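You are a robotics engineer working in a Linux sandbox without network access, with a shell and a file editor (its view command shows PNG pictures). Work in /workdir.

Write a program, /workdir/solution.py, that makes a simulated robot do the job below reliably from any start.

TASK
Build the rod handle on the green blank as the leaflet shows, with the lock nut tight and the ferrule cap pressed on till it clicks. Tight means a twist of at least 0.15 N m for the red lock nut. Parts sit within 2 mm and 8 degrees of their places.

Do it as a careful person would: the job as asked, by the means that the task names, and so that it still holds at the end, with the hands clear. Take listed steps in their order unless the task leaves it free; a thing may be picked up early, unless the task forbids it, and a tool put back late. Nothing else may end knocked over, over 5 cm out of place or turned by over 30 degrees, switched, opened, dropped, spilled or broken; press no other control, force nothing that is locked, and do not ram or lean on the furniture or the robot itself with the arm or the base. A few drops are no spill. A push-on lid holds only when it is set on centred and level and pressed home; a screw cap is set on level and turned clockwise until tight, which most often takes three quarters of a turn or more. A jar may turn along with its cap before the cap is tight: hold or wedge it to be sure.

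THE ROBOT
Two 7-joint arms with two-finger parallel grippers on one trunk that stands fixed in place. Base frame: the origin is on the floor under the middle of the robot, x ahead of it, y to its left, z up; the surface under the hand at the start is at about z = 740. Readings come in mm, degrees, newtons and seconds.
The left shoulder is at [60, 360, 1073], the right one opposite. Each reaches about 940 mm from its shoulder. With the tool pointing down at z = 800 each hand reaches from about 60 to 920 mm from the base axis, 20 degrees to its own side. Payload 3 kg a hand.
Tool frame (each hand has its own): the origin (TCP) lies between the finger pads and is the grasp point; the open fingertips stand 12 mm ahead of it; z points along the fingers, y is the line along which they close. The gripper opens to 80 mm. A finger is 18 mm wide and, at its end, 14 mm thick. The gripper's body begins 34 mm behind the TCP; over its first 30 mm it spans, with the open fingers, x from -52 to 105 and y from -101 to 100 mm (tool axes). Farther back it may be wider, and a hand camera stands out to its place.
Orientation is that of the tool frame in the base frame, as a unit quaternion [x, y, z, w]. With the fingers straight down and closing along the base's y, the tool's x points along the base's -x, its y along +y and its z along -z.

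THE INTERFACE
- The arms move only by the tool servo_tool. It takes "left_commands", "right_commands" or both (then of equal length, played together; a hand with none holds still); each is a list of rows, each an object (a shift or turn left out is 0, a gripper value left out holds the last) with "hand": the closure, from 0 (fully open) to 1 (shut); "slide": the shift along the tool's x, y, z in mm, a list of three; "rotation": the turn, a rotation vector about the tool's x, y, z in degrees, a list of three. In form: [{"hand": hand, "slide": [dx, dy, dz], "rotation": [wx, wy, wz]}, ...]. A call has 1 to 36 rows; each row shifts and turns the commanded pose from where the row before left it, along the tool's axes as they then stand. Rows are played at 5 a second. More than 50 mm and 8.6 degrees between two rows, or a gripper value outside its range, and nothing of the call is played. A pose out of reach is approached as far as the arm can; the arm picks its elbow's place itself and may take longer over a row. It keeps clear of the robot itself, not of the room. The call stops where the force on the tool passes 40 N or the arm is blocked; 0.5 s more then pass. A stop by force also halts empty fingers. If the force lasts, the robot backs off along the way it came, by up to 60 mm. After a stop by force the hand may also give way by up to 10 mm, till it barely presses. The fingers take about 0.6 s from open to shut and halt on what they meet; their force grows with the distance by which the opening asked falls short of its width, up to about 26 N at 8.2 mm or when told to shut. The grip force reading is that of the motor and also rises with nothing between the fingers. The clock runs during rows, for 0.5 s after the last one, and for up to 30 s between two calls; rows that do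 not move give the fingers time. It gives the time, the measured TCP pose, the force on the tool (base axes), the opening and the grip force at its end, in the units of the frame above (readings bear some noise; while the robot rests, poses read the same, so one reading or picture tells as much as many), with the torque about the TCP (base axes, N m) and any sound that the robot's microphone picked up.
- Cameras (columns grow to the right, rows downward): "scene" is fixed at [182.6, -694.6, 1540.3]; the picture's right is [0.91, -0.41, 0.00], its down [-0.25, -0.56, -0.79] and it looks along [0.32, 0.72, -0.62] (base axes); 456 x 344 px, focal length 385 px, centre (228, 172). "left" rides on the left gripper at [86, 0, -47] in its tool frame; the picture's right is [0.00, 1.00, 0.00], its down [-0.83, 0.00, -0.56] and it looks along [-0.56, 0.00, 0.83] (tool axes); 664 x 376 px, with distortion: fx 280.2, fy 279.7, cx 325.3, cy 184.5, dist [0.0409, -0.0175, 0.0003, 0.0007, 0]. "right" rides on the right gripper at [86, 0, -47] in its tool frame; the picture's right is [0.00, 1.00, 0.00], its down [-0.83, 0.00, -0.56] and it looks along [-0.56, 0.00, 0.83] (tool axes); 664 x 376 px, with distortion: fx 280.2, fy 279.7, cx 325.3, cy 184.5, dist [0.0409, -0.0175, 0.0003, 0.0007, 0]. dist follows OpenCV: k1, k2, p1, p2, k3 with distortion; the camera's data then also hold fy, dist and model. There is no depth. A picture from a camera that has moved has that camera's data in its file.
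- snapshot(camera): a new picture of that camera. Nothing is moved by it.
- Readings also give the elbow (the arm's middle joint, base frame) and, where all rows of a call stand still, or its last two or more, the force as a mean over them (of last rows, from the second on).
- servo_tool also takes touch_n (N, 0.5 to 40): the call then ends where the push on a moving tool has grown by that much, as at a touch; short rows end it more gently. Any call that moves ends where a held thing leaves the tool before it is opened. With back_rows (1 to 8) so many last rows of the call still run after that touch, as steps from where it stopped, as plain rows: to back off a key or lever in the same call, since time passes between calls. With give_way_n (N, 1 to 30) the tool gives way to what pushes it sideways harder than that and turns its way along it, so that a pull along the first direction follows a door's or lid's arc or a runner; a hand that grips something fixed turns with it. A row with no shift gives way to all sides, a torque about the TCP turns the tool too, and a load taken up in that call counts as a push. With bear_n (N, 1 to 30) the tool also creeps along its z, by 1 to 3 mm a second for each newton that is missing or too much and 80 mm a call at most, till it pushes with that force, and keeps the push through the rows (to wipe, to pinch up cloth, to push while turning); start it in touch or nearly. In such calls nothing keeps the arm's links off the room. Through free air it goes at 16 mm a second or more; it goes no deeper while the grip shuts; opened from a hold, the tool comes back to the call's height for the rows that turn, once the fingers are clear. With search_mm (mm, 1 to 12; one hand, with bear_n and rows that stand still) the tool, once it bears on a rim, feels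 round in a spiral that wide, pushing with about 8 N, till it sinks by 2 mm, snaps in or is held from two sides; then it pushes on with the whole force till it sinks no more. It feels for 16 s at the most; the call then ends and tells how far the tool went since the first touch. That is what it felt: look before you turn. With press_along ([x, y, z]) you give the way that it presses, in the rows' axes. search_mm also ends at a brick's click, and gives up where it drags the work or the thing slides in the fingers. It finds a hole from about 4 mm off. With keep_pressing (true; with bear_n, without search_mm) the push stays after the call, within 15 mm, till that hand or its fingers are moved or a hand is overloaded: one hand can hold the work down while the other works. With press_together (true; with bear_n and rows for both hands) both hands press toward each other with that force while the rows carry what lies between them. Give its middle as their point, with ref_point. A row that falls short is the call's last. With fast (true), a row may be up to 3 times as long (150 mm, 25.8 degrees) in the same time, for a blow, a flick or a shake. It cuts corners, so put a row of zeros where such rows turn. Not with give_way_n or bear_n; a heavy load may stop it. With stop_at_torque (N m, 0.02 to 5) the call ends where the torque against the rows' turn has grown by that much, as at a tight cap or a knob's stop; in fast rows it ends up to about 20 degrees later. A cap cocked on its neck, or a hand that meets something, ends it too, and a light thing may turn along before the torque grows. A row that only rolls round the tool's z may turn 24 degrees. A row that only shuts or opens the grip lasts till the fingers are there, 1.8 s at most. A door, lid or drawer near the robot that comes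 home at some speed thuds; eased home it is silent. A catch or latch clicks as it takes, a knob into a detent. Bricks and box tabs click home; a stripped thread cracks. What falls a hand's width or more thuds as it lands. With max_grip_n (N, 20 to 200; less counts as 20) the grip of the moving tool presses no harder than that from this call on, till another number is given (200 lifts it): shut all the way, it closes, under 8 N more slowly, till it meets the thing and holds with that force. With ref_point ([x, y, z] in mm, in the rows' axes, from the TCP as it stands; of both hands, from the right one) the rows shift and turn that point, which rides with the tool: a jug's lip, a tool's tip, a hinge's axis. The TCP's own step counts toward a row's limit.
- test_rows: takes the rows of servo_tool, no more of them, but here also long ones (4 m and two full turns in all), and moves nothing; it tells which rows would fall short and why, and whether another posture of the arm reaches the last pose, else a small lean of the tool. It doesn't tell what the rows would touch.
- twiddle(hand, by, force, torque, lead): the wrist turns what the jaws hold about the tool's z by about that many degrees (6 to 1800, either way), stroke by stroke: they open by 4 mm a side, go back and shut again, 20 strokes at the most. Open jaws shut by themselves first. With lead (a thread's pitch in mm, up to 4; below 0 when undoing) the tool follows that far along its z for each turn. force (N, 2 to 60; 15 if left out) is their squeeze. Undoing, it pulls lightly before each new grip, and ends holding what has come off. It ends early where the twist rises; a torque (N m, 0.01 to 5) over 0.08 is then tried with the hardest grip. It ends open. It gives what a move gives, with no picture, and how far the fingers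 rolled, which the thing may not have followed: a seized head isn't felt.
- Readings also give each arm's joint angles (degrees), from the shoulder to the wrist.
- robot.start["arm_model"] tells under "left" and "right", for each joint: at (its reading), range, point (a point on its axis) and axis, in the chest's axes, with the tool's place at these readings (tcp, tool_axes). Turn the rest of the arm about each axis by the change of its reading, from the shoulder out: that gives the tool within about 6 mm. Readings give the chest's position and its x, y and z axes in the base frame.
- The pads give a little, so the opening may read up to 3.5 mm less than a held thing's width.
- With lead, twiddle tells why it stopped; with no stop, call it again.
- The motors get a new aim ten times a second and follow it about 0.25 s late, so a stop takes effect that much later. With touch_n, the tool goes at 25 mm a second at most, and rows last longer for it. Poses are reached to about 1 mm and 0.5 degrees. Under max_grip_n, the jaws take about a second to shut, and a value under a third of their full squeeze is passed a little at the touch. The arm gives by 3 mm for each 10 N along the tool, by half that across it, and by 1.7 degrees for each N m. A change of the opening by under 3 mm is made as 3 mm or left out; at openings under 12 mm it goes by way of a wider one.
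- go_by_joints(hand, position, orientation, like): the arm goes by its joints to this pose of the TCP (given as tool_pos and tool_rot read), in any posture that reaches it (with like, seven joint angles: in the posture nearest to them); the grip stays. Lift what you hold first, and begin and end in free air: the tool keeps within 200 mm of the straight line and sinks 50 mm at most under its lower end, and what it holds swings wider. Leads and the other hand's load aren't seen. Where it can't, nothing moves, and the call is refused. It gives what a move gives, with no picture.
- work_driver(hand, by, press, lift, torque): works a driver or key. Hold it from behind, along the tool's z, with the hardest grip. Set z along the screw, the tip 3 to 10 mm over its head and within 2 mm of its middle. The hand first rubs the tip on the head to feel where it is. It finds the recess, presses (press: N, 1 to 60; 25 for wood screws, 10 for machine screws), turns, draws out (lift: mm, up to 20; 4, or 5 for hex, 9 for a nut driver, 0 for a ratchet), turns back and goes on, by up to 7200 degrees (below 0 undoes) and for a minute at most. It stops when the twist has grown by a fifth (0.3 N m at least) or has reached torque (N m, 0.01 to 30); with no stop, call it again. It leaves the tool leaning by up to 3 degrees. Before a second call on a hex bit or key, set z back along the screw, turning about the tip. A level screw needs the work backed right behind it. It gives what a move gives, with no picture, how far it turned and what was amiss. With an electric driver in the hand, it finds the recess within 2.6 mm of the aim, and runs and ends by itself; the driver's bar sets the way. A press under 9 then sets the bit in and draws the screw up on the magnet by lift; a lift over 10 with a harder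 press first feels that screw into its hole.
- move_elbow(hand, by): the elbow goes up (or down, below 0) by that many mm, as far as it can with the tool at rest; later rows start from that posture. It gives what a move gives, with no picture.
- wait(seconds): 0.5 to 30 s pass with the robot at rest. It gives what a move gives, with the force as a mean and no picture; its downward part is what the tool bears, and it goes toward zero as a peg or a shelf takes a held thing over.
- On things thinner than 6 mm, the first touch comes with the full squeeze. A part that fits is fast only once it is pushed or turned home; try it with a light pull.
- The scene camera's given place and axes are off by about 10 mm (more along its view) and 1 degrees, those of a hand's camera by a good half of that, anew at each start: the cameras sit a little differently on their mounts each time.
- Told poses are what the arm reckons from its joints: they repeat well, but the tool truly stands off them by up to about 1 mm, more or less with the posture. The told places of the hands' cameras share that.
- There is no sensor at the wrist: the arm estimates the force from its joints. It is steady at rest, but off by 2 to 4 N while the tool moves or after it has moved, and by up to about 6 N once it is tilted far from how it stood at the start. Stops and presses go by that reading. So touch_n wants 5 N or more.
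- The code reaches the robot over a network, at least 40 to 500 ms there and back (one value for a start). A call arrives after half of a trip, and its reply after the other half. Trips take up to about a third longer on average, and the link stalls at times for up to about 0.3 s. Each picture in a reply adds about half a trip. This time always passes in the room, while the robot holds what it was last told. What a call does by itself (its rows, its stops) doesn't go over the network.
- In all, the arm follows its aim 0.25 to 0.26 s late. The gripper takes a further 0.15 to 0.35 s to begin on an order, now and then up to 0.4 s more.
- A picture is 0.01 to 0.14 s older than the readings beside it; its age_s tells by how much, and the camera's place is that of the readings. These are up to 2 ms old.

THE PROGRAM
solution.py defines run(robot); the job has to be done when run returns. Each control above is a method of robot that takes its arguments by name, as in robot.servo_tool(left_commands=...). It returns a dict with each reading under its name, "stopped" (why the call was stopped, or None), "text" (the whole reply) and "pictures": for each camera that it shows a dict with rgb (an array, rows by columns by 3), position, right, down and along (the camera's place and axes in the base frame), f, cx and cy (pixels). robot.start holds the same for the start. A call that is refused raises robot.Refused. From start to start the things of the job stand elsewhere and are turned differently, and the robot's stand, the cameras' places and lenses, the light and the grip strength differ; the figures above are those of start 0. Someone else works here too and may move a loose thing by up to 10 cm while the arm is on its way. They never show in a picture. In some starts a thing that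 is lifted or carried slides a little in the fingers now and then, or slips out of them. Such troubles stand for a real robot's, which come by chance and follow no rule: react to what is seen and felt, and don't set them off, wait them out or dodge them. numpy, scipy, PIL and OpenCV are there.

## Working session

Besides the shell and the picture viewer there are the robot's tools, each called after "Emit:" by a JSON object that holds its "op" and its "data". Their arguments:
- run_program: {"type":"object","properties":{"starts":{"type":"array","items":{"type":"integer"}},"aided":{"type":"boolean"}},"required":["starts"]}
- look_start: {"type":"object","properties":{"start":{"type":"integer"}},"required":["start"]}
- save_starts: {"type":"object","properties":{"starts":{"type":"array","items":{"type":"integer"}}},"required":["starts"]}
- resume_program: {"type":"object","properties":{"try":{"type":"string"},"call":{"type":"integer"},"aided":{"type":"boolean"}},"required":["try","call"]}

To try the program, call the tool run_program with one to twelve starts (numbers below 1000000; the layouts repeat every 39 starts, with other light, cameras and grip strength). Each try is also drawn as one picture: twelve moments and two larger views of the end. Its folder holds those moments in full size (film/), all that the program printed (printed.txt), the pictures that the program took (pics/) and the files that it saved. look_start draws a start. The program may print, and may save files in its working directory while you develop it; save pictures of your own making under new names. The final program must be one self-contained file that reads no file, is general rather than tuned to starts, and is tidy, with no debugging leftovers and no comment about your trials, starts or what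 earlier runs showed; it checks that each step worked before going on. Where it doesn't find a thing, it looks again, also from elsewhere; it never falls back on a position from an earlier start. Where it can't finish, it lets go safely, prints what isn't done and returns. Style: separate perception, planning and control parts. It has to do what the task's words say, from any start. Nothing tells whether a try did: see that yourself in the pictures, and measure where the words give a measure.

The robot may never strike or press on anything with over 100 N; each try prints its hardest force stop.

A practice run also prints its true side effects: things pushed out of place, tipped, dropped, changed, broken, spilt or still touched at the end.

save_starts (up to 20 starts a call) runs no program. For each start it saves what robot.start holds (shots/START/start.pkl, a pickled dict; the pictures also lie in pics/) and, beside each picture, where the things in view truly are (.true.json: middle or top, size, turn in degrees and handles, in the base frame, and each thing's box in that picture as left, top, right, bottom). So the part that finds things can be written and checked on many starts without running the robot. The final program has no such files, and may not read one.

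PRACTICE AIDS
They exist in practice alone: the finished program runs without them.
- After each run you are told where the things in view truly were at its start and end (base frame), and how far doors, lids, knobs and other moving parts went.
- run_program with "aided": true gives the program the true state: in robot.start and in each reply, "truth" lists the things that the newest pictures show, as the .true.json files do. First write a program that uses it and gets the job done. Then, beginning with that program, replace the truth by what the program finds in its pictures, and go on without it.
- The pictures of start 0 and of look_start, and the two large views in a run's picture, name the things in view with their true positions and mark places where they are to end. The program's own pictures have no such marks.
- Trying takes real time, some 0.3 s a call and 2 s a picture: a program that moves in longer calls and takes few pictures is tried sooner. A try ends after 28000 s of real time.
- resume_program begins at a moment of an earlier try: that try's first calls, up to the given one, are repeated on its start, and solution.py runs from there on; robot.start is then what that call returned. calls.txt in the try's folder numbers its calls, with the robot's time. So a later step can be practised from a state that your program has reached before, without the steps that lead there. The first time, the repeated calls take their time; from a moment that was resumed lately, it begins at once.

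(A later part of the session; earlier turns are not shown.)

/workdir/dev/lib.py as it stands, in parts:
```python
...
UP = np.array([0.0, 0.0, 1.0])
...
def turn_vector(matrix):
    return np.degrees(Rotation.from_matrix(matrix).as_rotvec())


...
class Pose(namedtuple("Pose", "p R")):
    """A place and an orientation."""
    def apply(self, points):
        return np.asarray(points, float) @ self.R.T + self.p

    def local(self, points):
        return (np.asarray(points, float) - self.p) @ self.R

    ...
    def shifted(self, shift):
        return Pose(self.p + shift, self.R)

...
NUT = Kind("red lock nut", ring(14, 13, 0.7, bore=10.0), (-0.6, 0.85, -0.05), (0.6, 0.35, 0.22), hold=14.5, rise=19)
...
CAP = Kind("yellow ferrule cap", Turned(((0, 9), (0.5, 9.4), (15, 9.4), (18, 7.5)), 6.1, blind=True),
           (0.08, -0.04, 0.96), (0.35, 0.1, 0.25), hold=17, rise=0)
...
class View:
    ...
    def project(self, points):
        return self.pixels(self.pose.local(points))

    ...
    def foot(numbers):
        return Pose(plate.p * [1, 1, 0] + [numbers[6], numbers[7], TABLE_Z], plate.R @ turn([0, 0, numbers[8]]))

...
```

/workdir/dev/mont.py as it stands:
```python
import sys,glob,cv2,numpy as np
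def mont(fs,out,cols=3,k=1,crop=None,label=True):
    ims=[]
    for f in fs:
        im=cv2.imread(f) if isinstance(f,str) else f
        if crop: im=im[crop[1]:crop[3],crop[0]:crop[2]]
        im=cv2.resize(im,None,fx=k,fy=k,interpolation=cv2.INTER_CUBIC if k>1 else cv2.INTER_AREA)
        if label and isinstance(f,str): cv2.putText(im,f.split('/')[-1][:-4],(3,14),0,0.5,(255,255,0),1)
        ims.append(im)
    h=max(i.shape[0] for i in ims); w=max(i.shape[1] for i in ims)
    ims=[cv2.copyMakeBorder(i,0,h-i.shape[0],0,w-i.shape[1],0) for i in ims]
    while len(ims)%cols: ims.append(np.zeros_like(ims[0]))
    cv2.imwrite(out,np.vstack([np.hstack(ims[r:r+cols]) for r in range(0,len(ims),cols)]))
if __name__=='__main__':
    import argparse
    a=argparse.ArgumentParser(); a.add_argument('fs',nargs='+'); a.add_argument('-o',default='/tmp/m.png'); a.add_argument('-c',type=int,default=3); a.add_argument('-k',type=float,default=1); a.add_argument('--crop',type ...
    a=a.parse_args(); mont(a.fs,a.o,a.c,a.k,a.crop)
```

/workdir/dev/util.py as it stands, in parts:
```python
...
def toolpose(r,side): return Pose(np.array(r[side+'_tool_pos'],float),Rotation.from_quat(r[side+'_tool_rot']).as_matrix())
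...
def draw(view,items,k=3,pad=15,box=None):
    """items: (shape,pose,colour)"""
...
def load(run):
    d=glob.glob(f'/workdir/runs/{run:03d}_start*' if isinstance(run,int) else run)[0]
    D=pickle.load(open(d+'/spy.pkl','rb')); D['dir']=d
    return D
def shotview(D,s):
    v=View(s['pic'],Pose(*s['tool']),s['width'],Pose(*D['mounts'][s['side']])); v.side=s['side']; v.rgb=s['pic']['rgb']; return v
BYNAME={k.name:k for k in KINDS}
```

View /tmp/m.png

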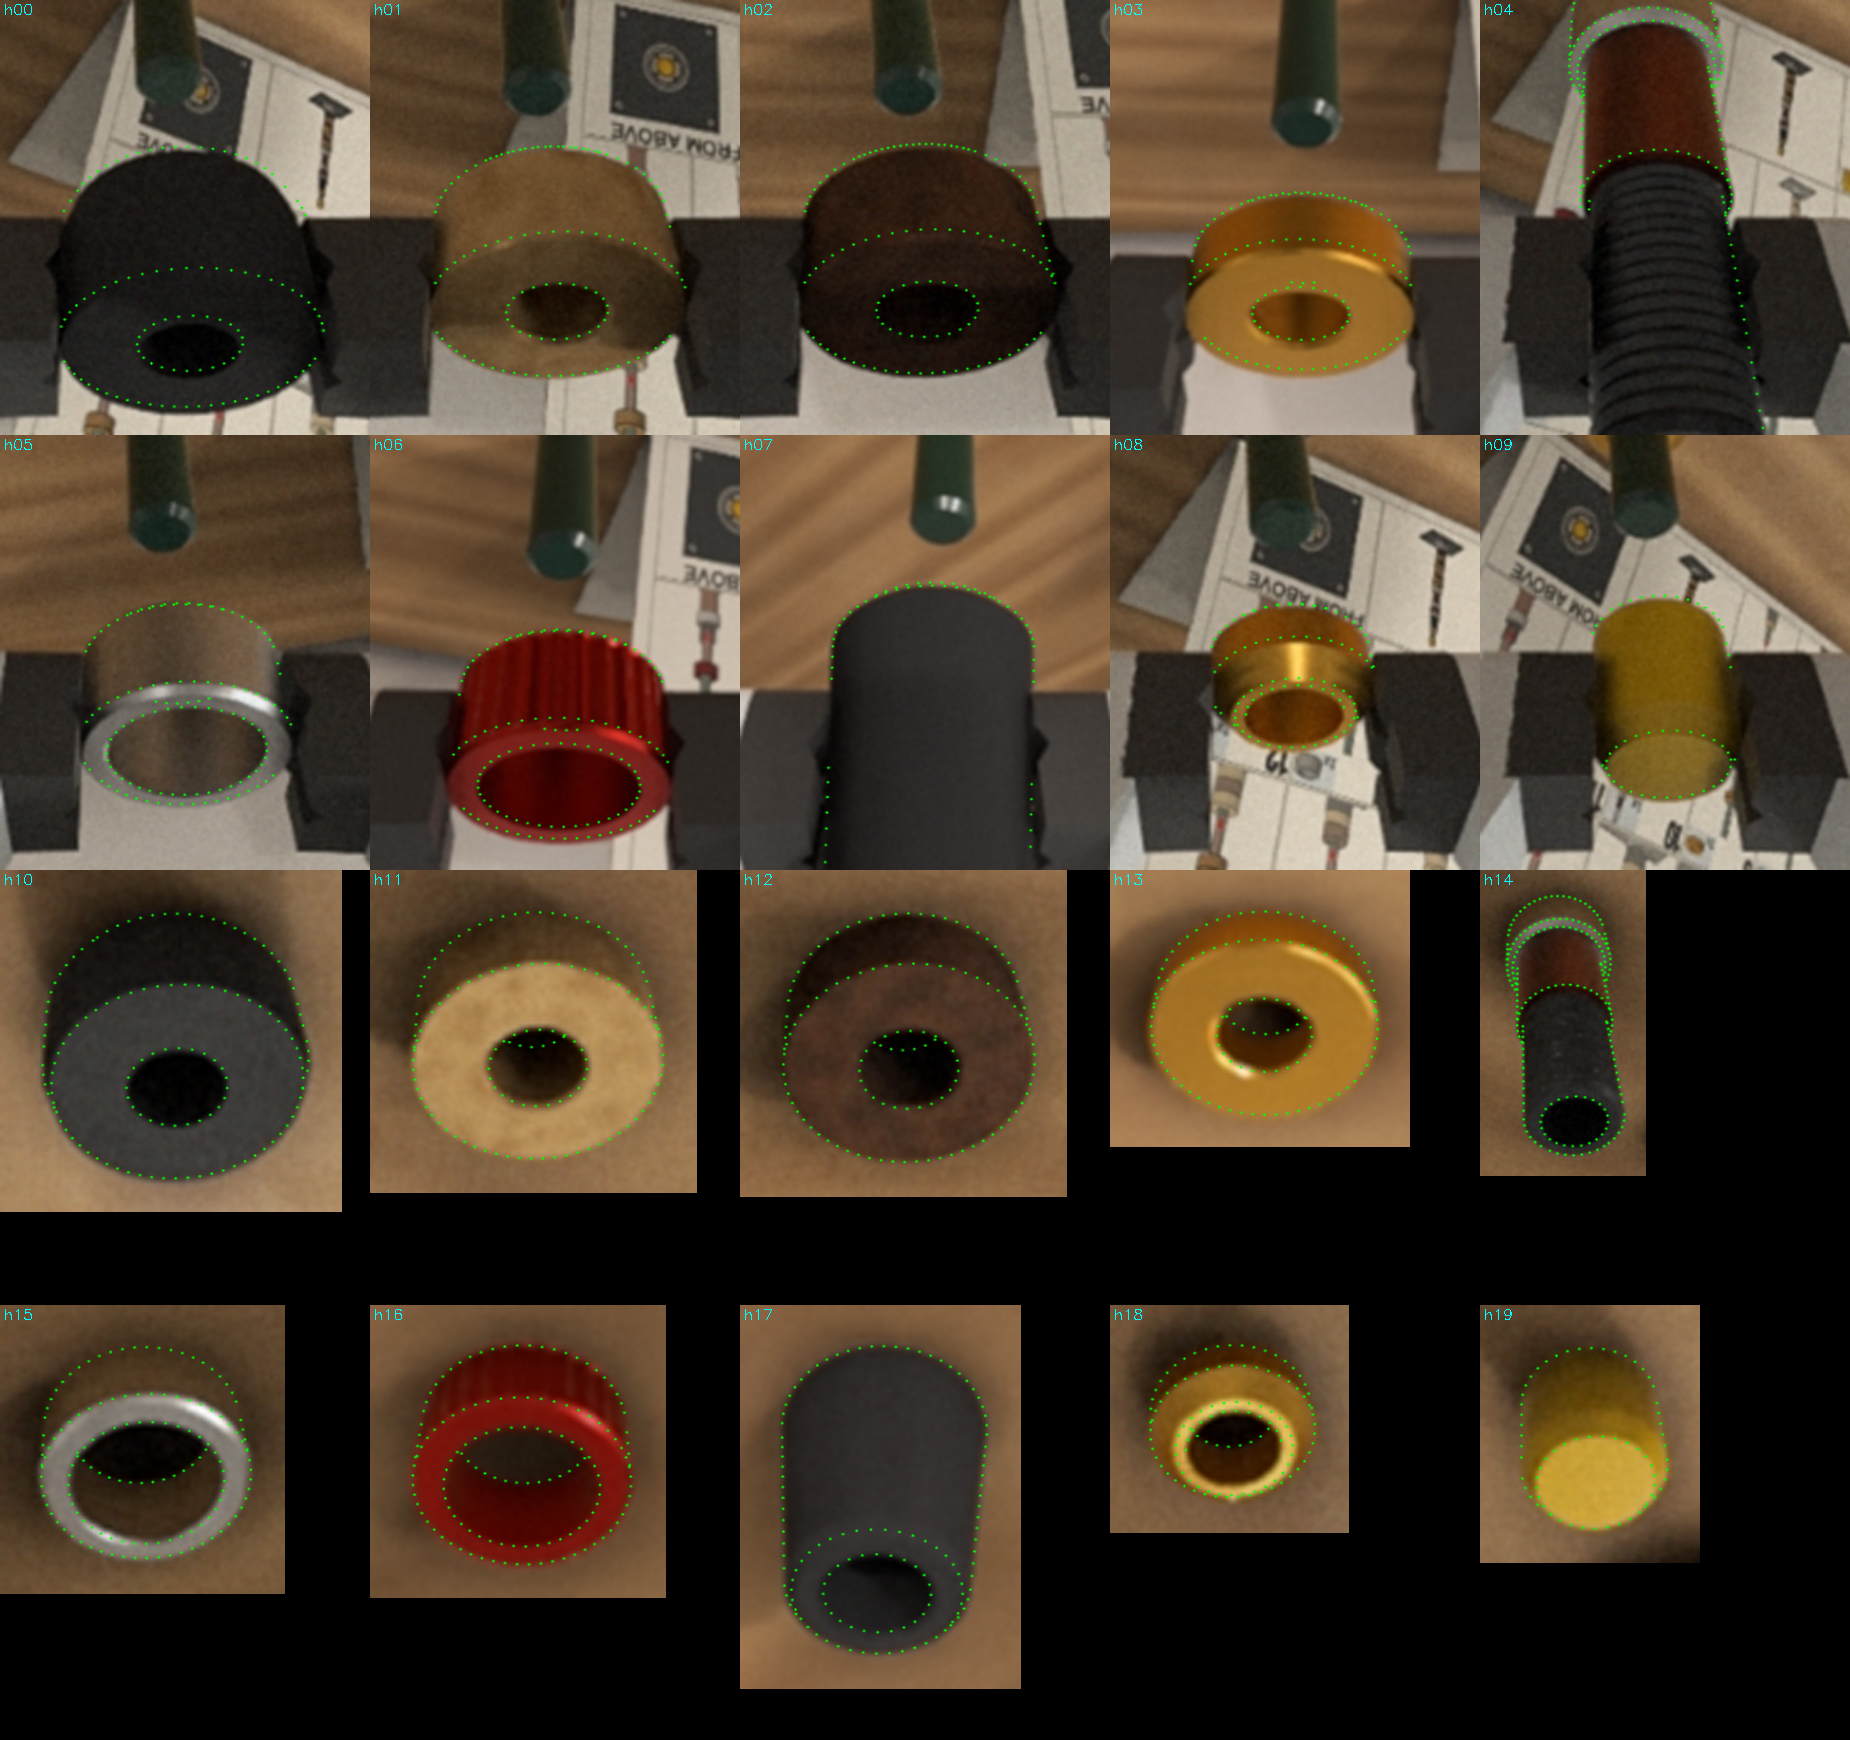

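```bash
cd /workdir; cat > /tmp/a.py <<'E'
from util import *
n=0
for run in (16,17):
  D=load(run)
  for s in D['shots']:
    if s['tag']=='thread' and 'fitted' in s['loc']:
        k=BYNAME[s['loc']['kind']]
        v=shotview(D,s); foot=Pose(*D['feet'][s['side']]); h=s['built']+(6 if k is NUT else 0) if k is not CAP else 260.5
        pose=foot.shifted(h*UP); c=v.project(pose.apply(k.shape.height/2*UP)); w=int(3800/np.linalg.norm(v.pose.p-pose.p)*2.2)
        box=(int(c[0])-w,max(int(c[1])-w,0),int(c[0])+w,min(int(c[1])+w,376))
        cv2.imwrite(f'/tmp/h{n:02d}.png',draw(v,[(k.shape,pose,(0,255,0))],k=170/w,box=box)); n+=1
E
rm -f /tmp/h??.png; dev/py /tmp/a.py; python3 dev/mont.py /tmp/h??.png -c 5 -k 1
```

```text
(no output)
```

View /tmp/m.png

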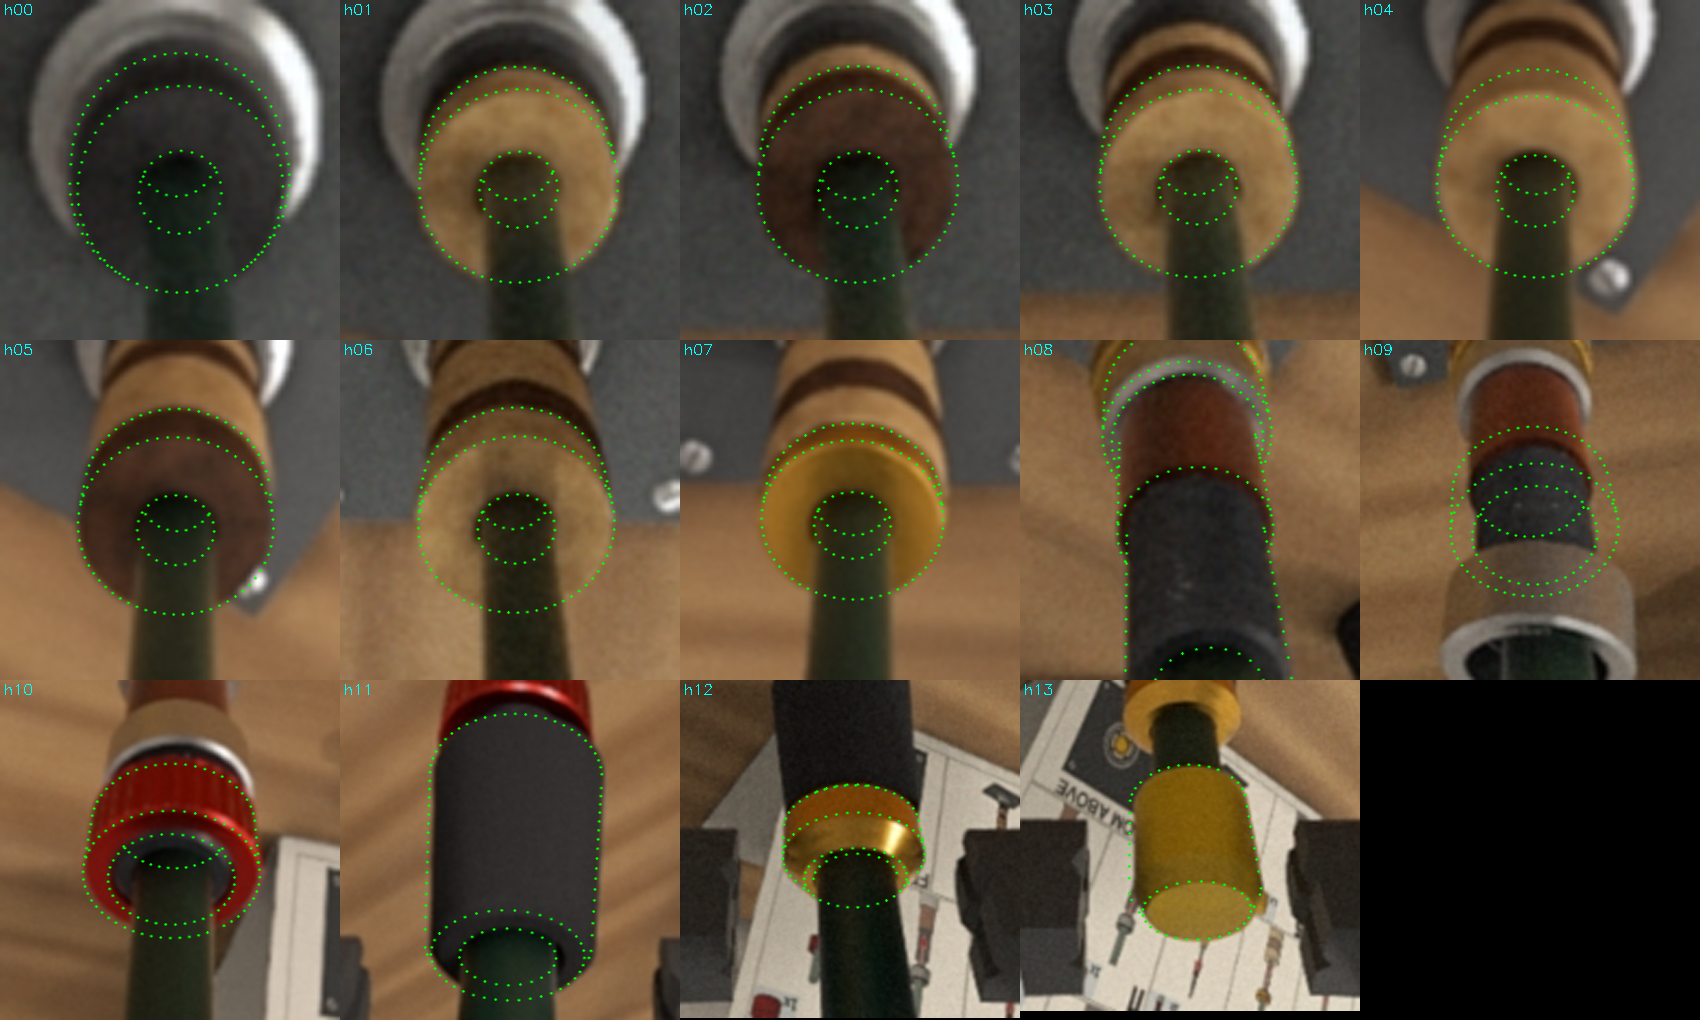

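```bash
cd /workdir; cat >> dev/util.py <<'E'
def track(D,name,a,b):
    last=None
    for i in range(a,min(b,len(D['log']))):
        n,k,r=D['log'][i]
        T=[(t['centre'],t['tilt']) for t in r.get('truth',[]) if name in t['name']]
        if T!=last or r.get('stopped') or r.get('heard'): print(i+1,n,r.get('time_s'),T,(r.get('stopped') or '')[:90],r.get('heard') or '')
        last=T
E
cat > /tmp/a.py <<'E'
from util import *
D=load(16); track(D,'hood',226,262); track(D,'nut',246,320)
E
dev/py /tmp/a.py
```

```text
227 servo_tool 387.8 [([616.0, 19.0, 1020.0], 0)]  
228 servo_tool 389.1 [([616.0, 19.0, 1021.0], 0)]  
229 servo_tool 390.9 [([616.0, 19.0, 1010.0], 0)]  
230 servo_tool 393.2 [([616.0, 19.0, 979.0], 0)]  
231 servo_tool 394.6 [([616.0, 19.0, 943.0], 15)]  
250 servo_tool 426.9 [([615.0, 20.0, 916.0], 0)]  
247 servo_tool 421.6 [([614.0, 20.0, 1020.0], 0)]  
248 servo_tool 423.4 [([614.0, 20.0, 1010.0], 0)]  
249 servo_tool 425.7 [([614.0, 20.0, 978.0], 0)]  
250 servo_tool 426.9 [([615.0, 20.0, 935.0], 0)]  
268 servo_tool 466.5 [([615.0, 20.0, 934.0], 0)]  
274 servo_tool 486.7 [([615.0, 20.0, 933.0], 0)]  
280 servo_tool 510.2 [([615.0, 20.0, 932.0], 0)]  
287 servo_tool 534.0 [([615.0, 20.0, 931.0], 0)]  
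301 servo_tool 581.1 [([615.0, 20.0, 930.0], 0)]  
307 servo_tool 604.8 [([615.0, 21.0, 930.0], 0)]  
308 servo_tool 607.7 [([615.0, 20.0, 930.0], 0)]  
312 servo_tool 620.9 [([615.0, 21.0, 930.0], 0)]  
313 servo_tool 623.6 [([615.0, 20.0, 930.0], 0)]  
314 servo_tool 628.4 [([615.0, 21.0, 930.0], 0)]  
315 servo_tool 631.3 [([615.0, 20.0, 930.0], 0)]  
319 servo_tool 640.6 [([615.0, 20.0, 929.0], 0)]  
```

```bash
cd /workdir
cat > /tmp/a.py <<'E'
from util import *
D=load(16)
for sd in('left','right'):
    L=[]
    for s in D['shots']:
        if s['side']!=sd: continue
        r=[l[2] for l in D['log'][:s['call']] if 'time_s' in l[2]][-1]
        t=Pose(*s['tool']); q=toolpose(r,sd); L.append([*t.local(q.p),*turn_vector(t.R.T@q.R)])
    print(sd,np.mean(L,0),np.std(L,0),np.mean(L[:5],0))
print({k:v for k,v in D['log'][264][2].items() if k not in('text','truth')})
print(D['log'][264][1].keys(), [ (l[2].get('left_grasp_force'),l[2].get('right_grasp_force')) for l in D['log'][262:270]])
print([ (round(s['pic'].get('age_s',0),2)) for s in D['shots'][:12]])
E
dev/py /tmp/a.py
```

```text
left [-0.15 -0.22  0.09 -0.02 -0.03  0.02] [0.41 0.31 0.23 0.04 0.05 0.05] [ 0.04 -0.41  0.18 -0.03 -0.04  0.02]
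right [-0.06 -0.26 -0.07 -0.04  0.05  0.02] [0.5  0.55 0.13 0.05 0.04 0.04] [-0.19 -0.14 -0.05 -0.06  0.04  0.01]
{'stopped': None, 'time_s': 455.9, 'left_tool_pos': [615.3, 19.3, 879.3], 'left_tool_rot': [0.493, 0.586, -0.415, 0.492], 'left_ft_force': [0.7, -2.1, 0.9], 'left_mean force': [0.78, -2.18, 0.92], 'left_torque': [0.17, 0.02, 0.17], 'left_width': 25.9, 'left_grasp_force': 25.8, 'left_joint angles': [17.3, 34.8, 1.2, 115.8, 109.8, 67.3, -152.2], 'left_elbow': [296.0, 285.2, 1286.0], 'right_tool_pos': [614.6, 19.4, 931.8], 'right_tool_rot': [-0.438, 0.628, 0.367, 0.528], 'right_ft_force': [3.2, 0.1, -2.4], 'right_mean force': [2.91, 0.42, -2.62], 'right_torque': [0.29, -0.04, 0.13], 'right_width': 26.9, 'right_grasp_force': 25.8, 'right_joint angles': [21.0, 27.1, 4.8, 118.9, 124.6, 55.9, -153.6], 'right_elbow': [260.1, -275.9, 1316.9], "right joints allow a turn about the tool's z of": [280.0, -60.0], 'chest position': [0.0, 0.2, 1073.0], 'chest axes': [[1.0, 0.0, 0.0], [0.0, 1.0, 0.0], [0.0, 0.0, 1.0]]}
dict_keys(['right_commands', 'max_grip_n']) [(25.9, 0.1), (None, None), (25.8, 25.8), (26.1, 0.1), (26.3, 26.2), (25.9, 0.1), (26.2, 25.9), (25.8, 0.0)]
[0.04, 0.05, 0.04, 0.04, 0.02, 0.04, 0.03, 0.03, 0.02, 0.04, 0.05, 0.05]
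```

```bash
cd /workdir && ls && wc -l src/* dev/*.py
```

```text
dev
pics
runs
shots
solution.py
src
start0
    77 src/a_head.py
   156 src/b_shapes.py
   203 src/c_view.py
   100 src/d_fixture.py
   120 src/e_parts.py
    31 src/f_held.py
   120 src/h_chain.py
    70 src/i_room.py
    63 src/j_routes.py
    88 src/k_plans.py
   125 src/m_arm.py
   244 src/n_job.py
    63 dev/base.py
     9 dev/build.py
    13 dev/kin.py
  1419 dev/lib.py
    40 dev/main_collect.py
    41 dev/main_spy.py
     8 dev/main_x.py
    17 dev/mont.py
    81 dev/util.py
     3 dev/w_full.py
    13 dev/w_x.py
  3104 total
```

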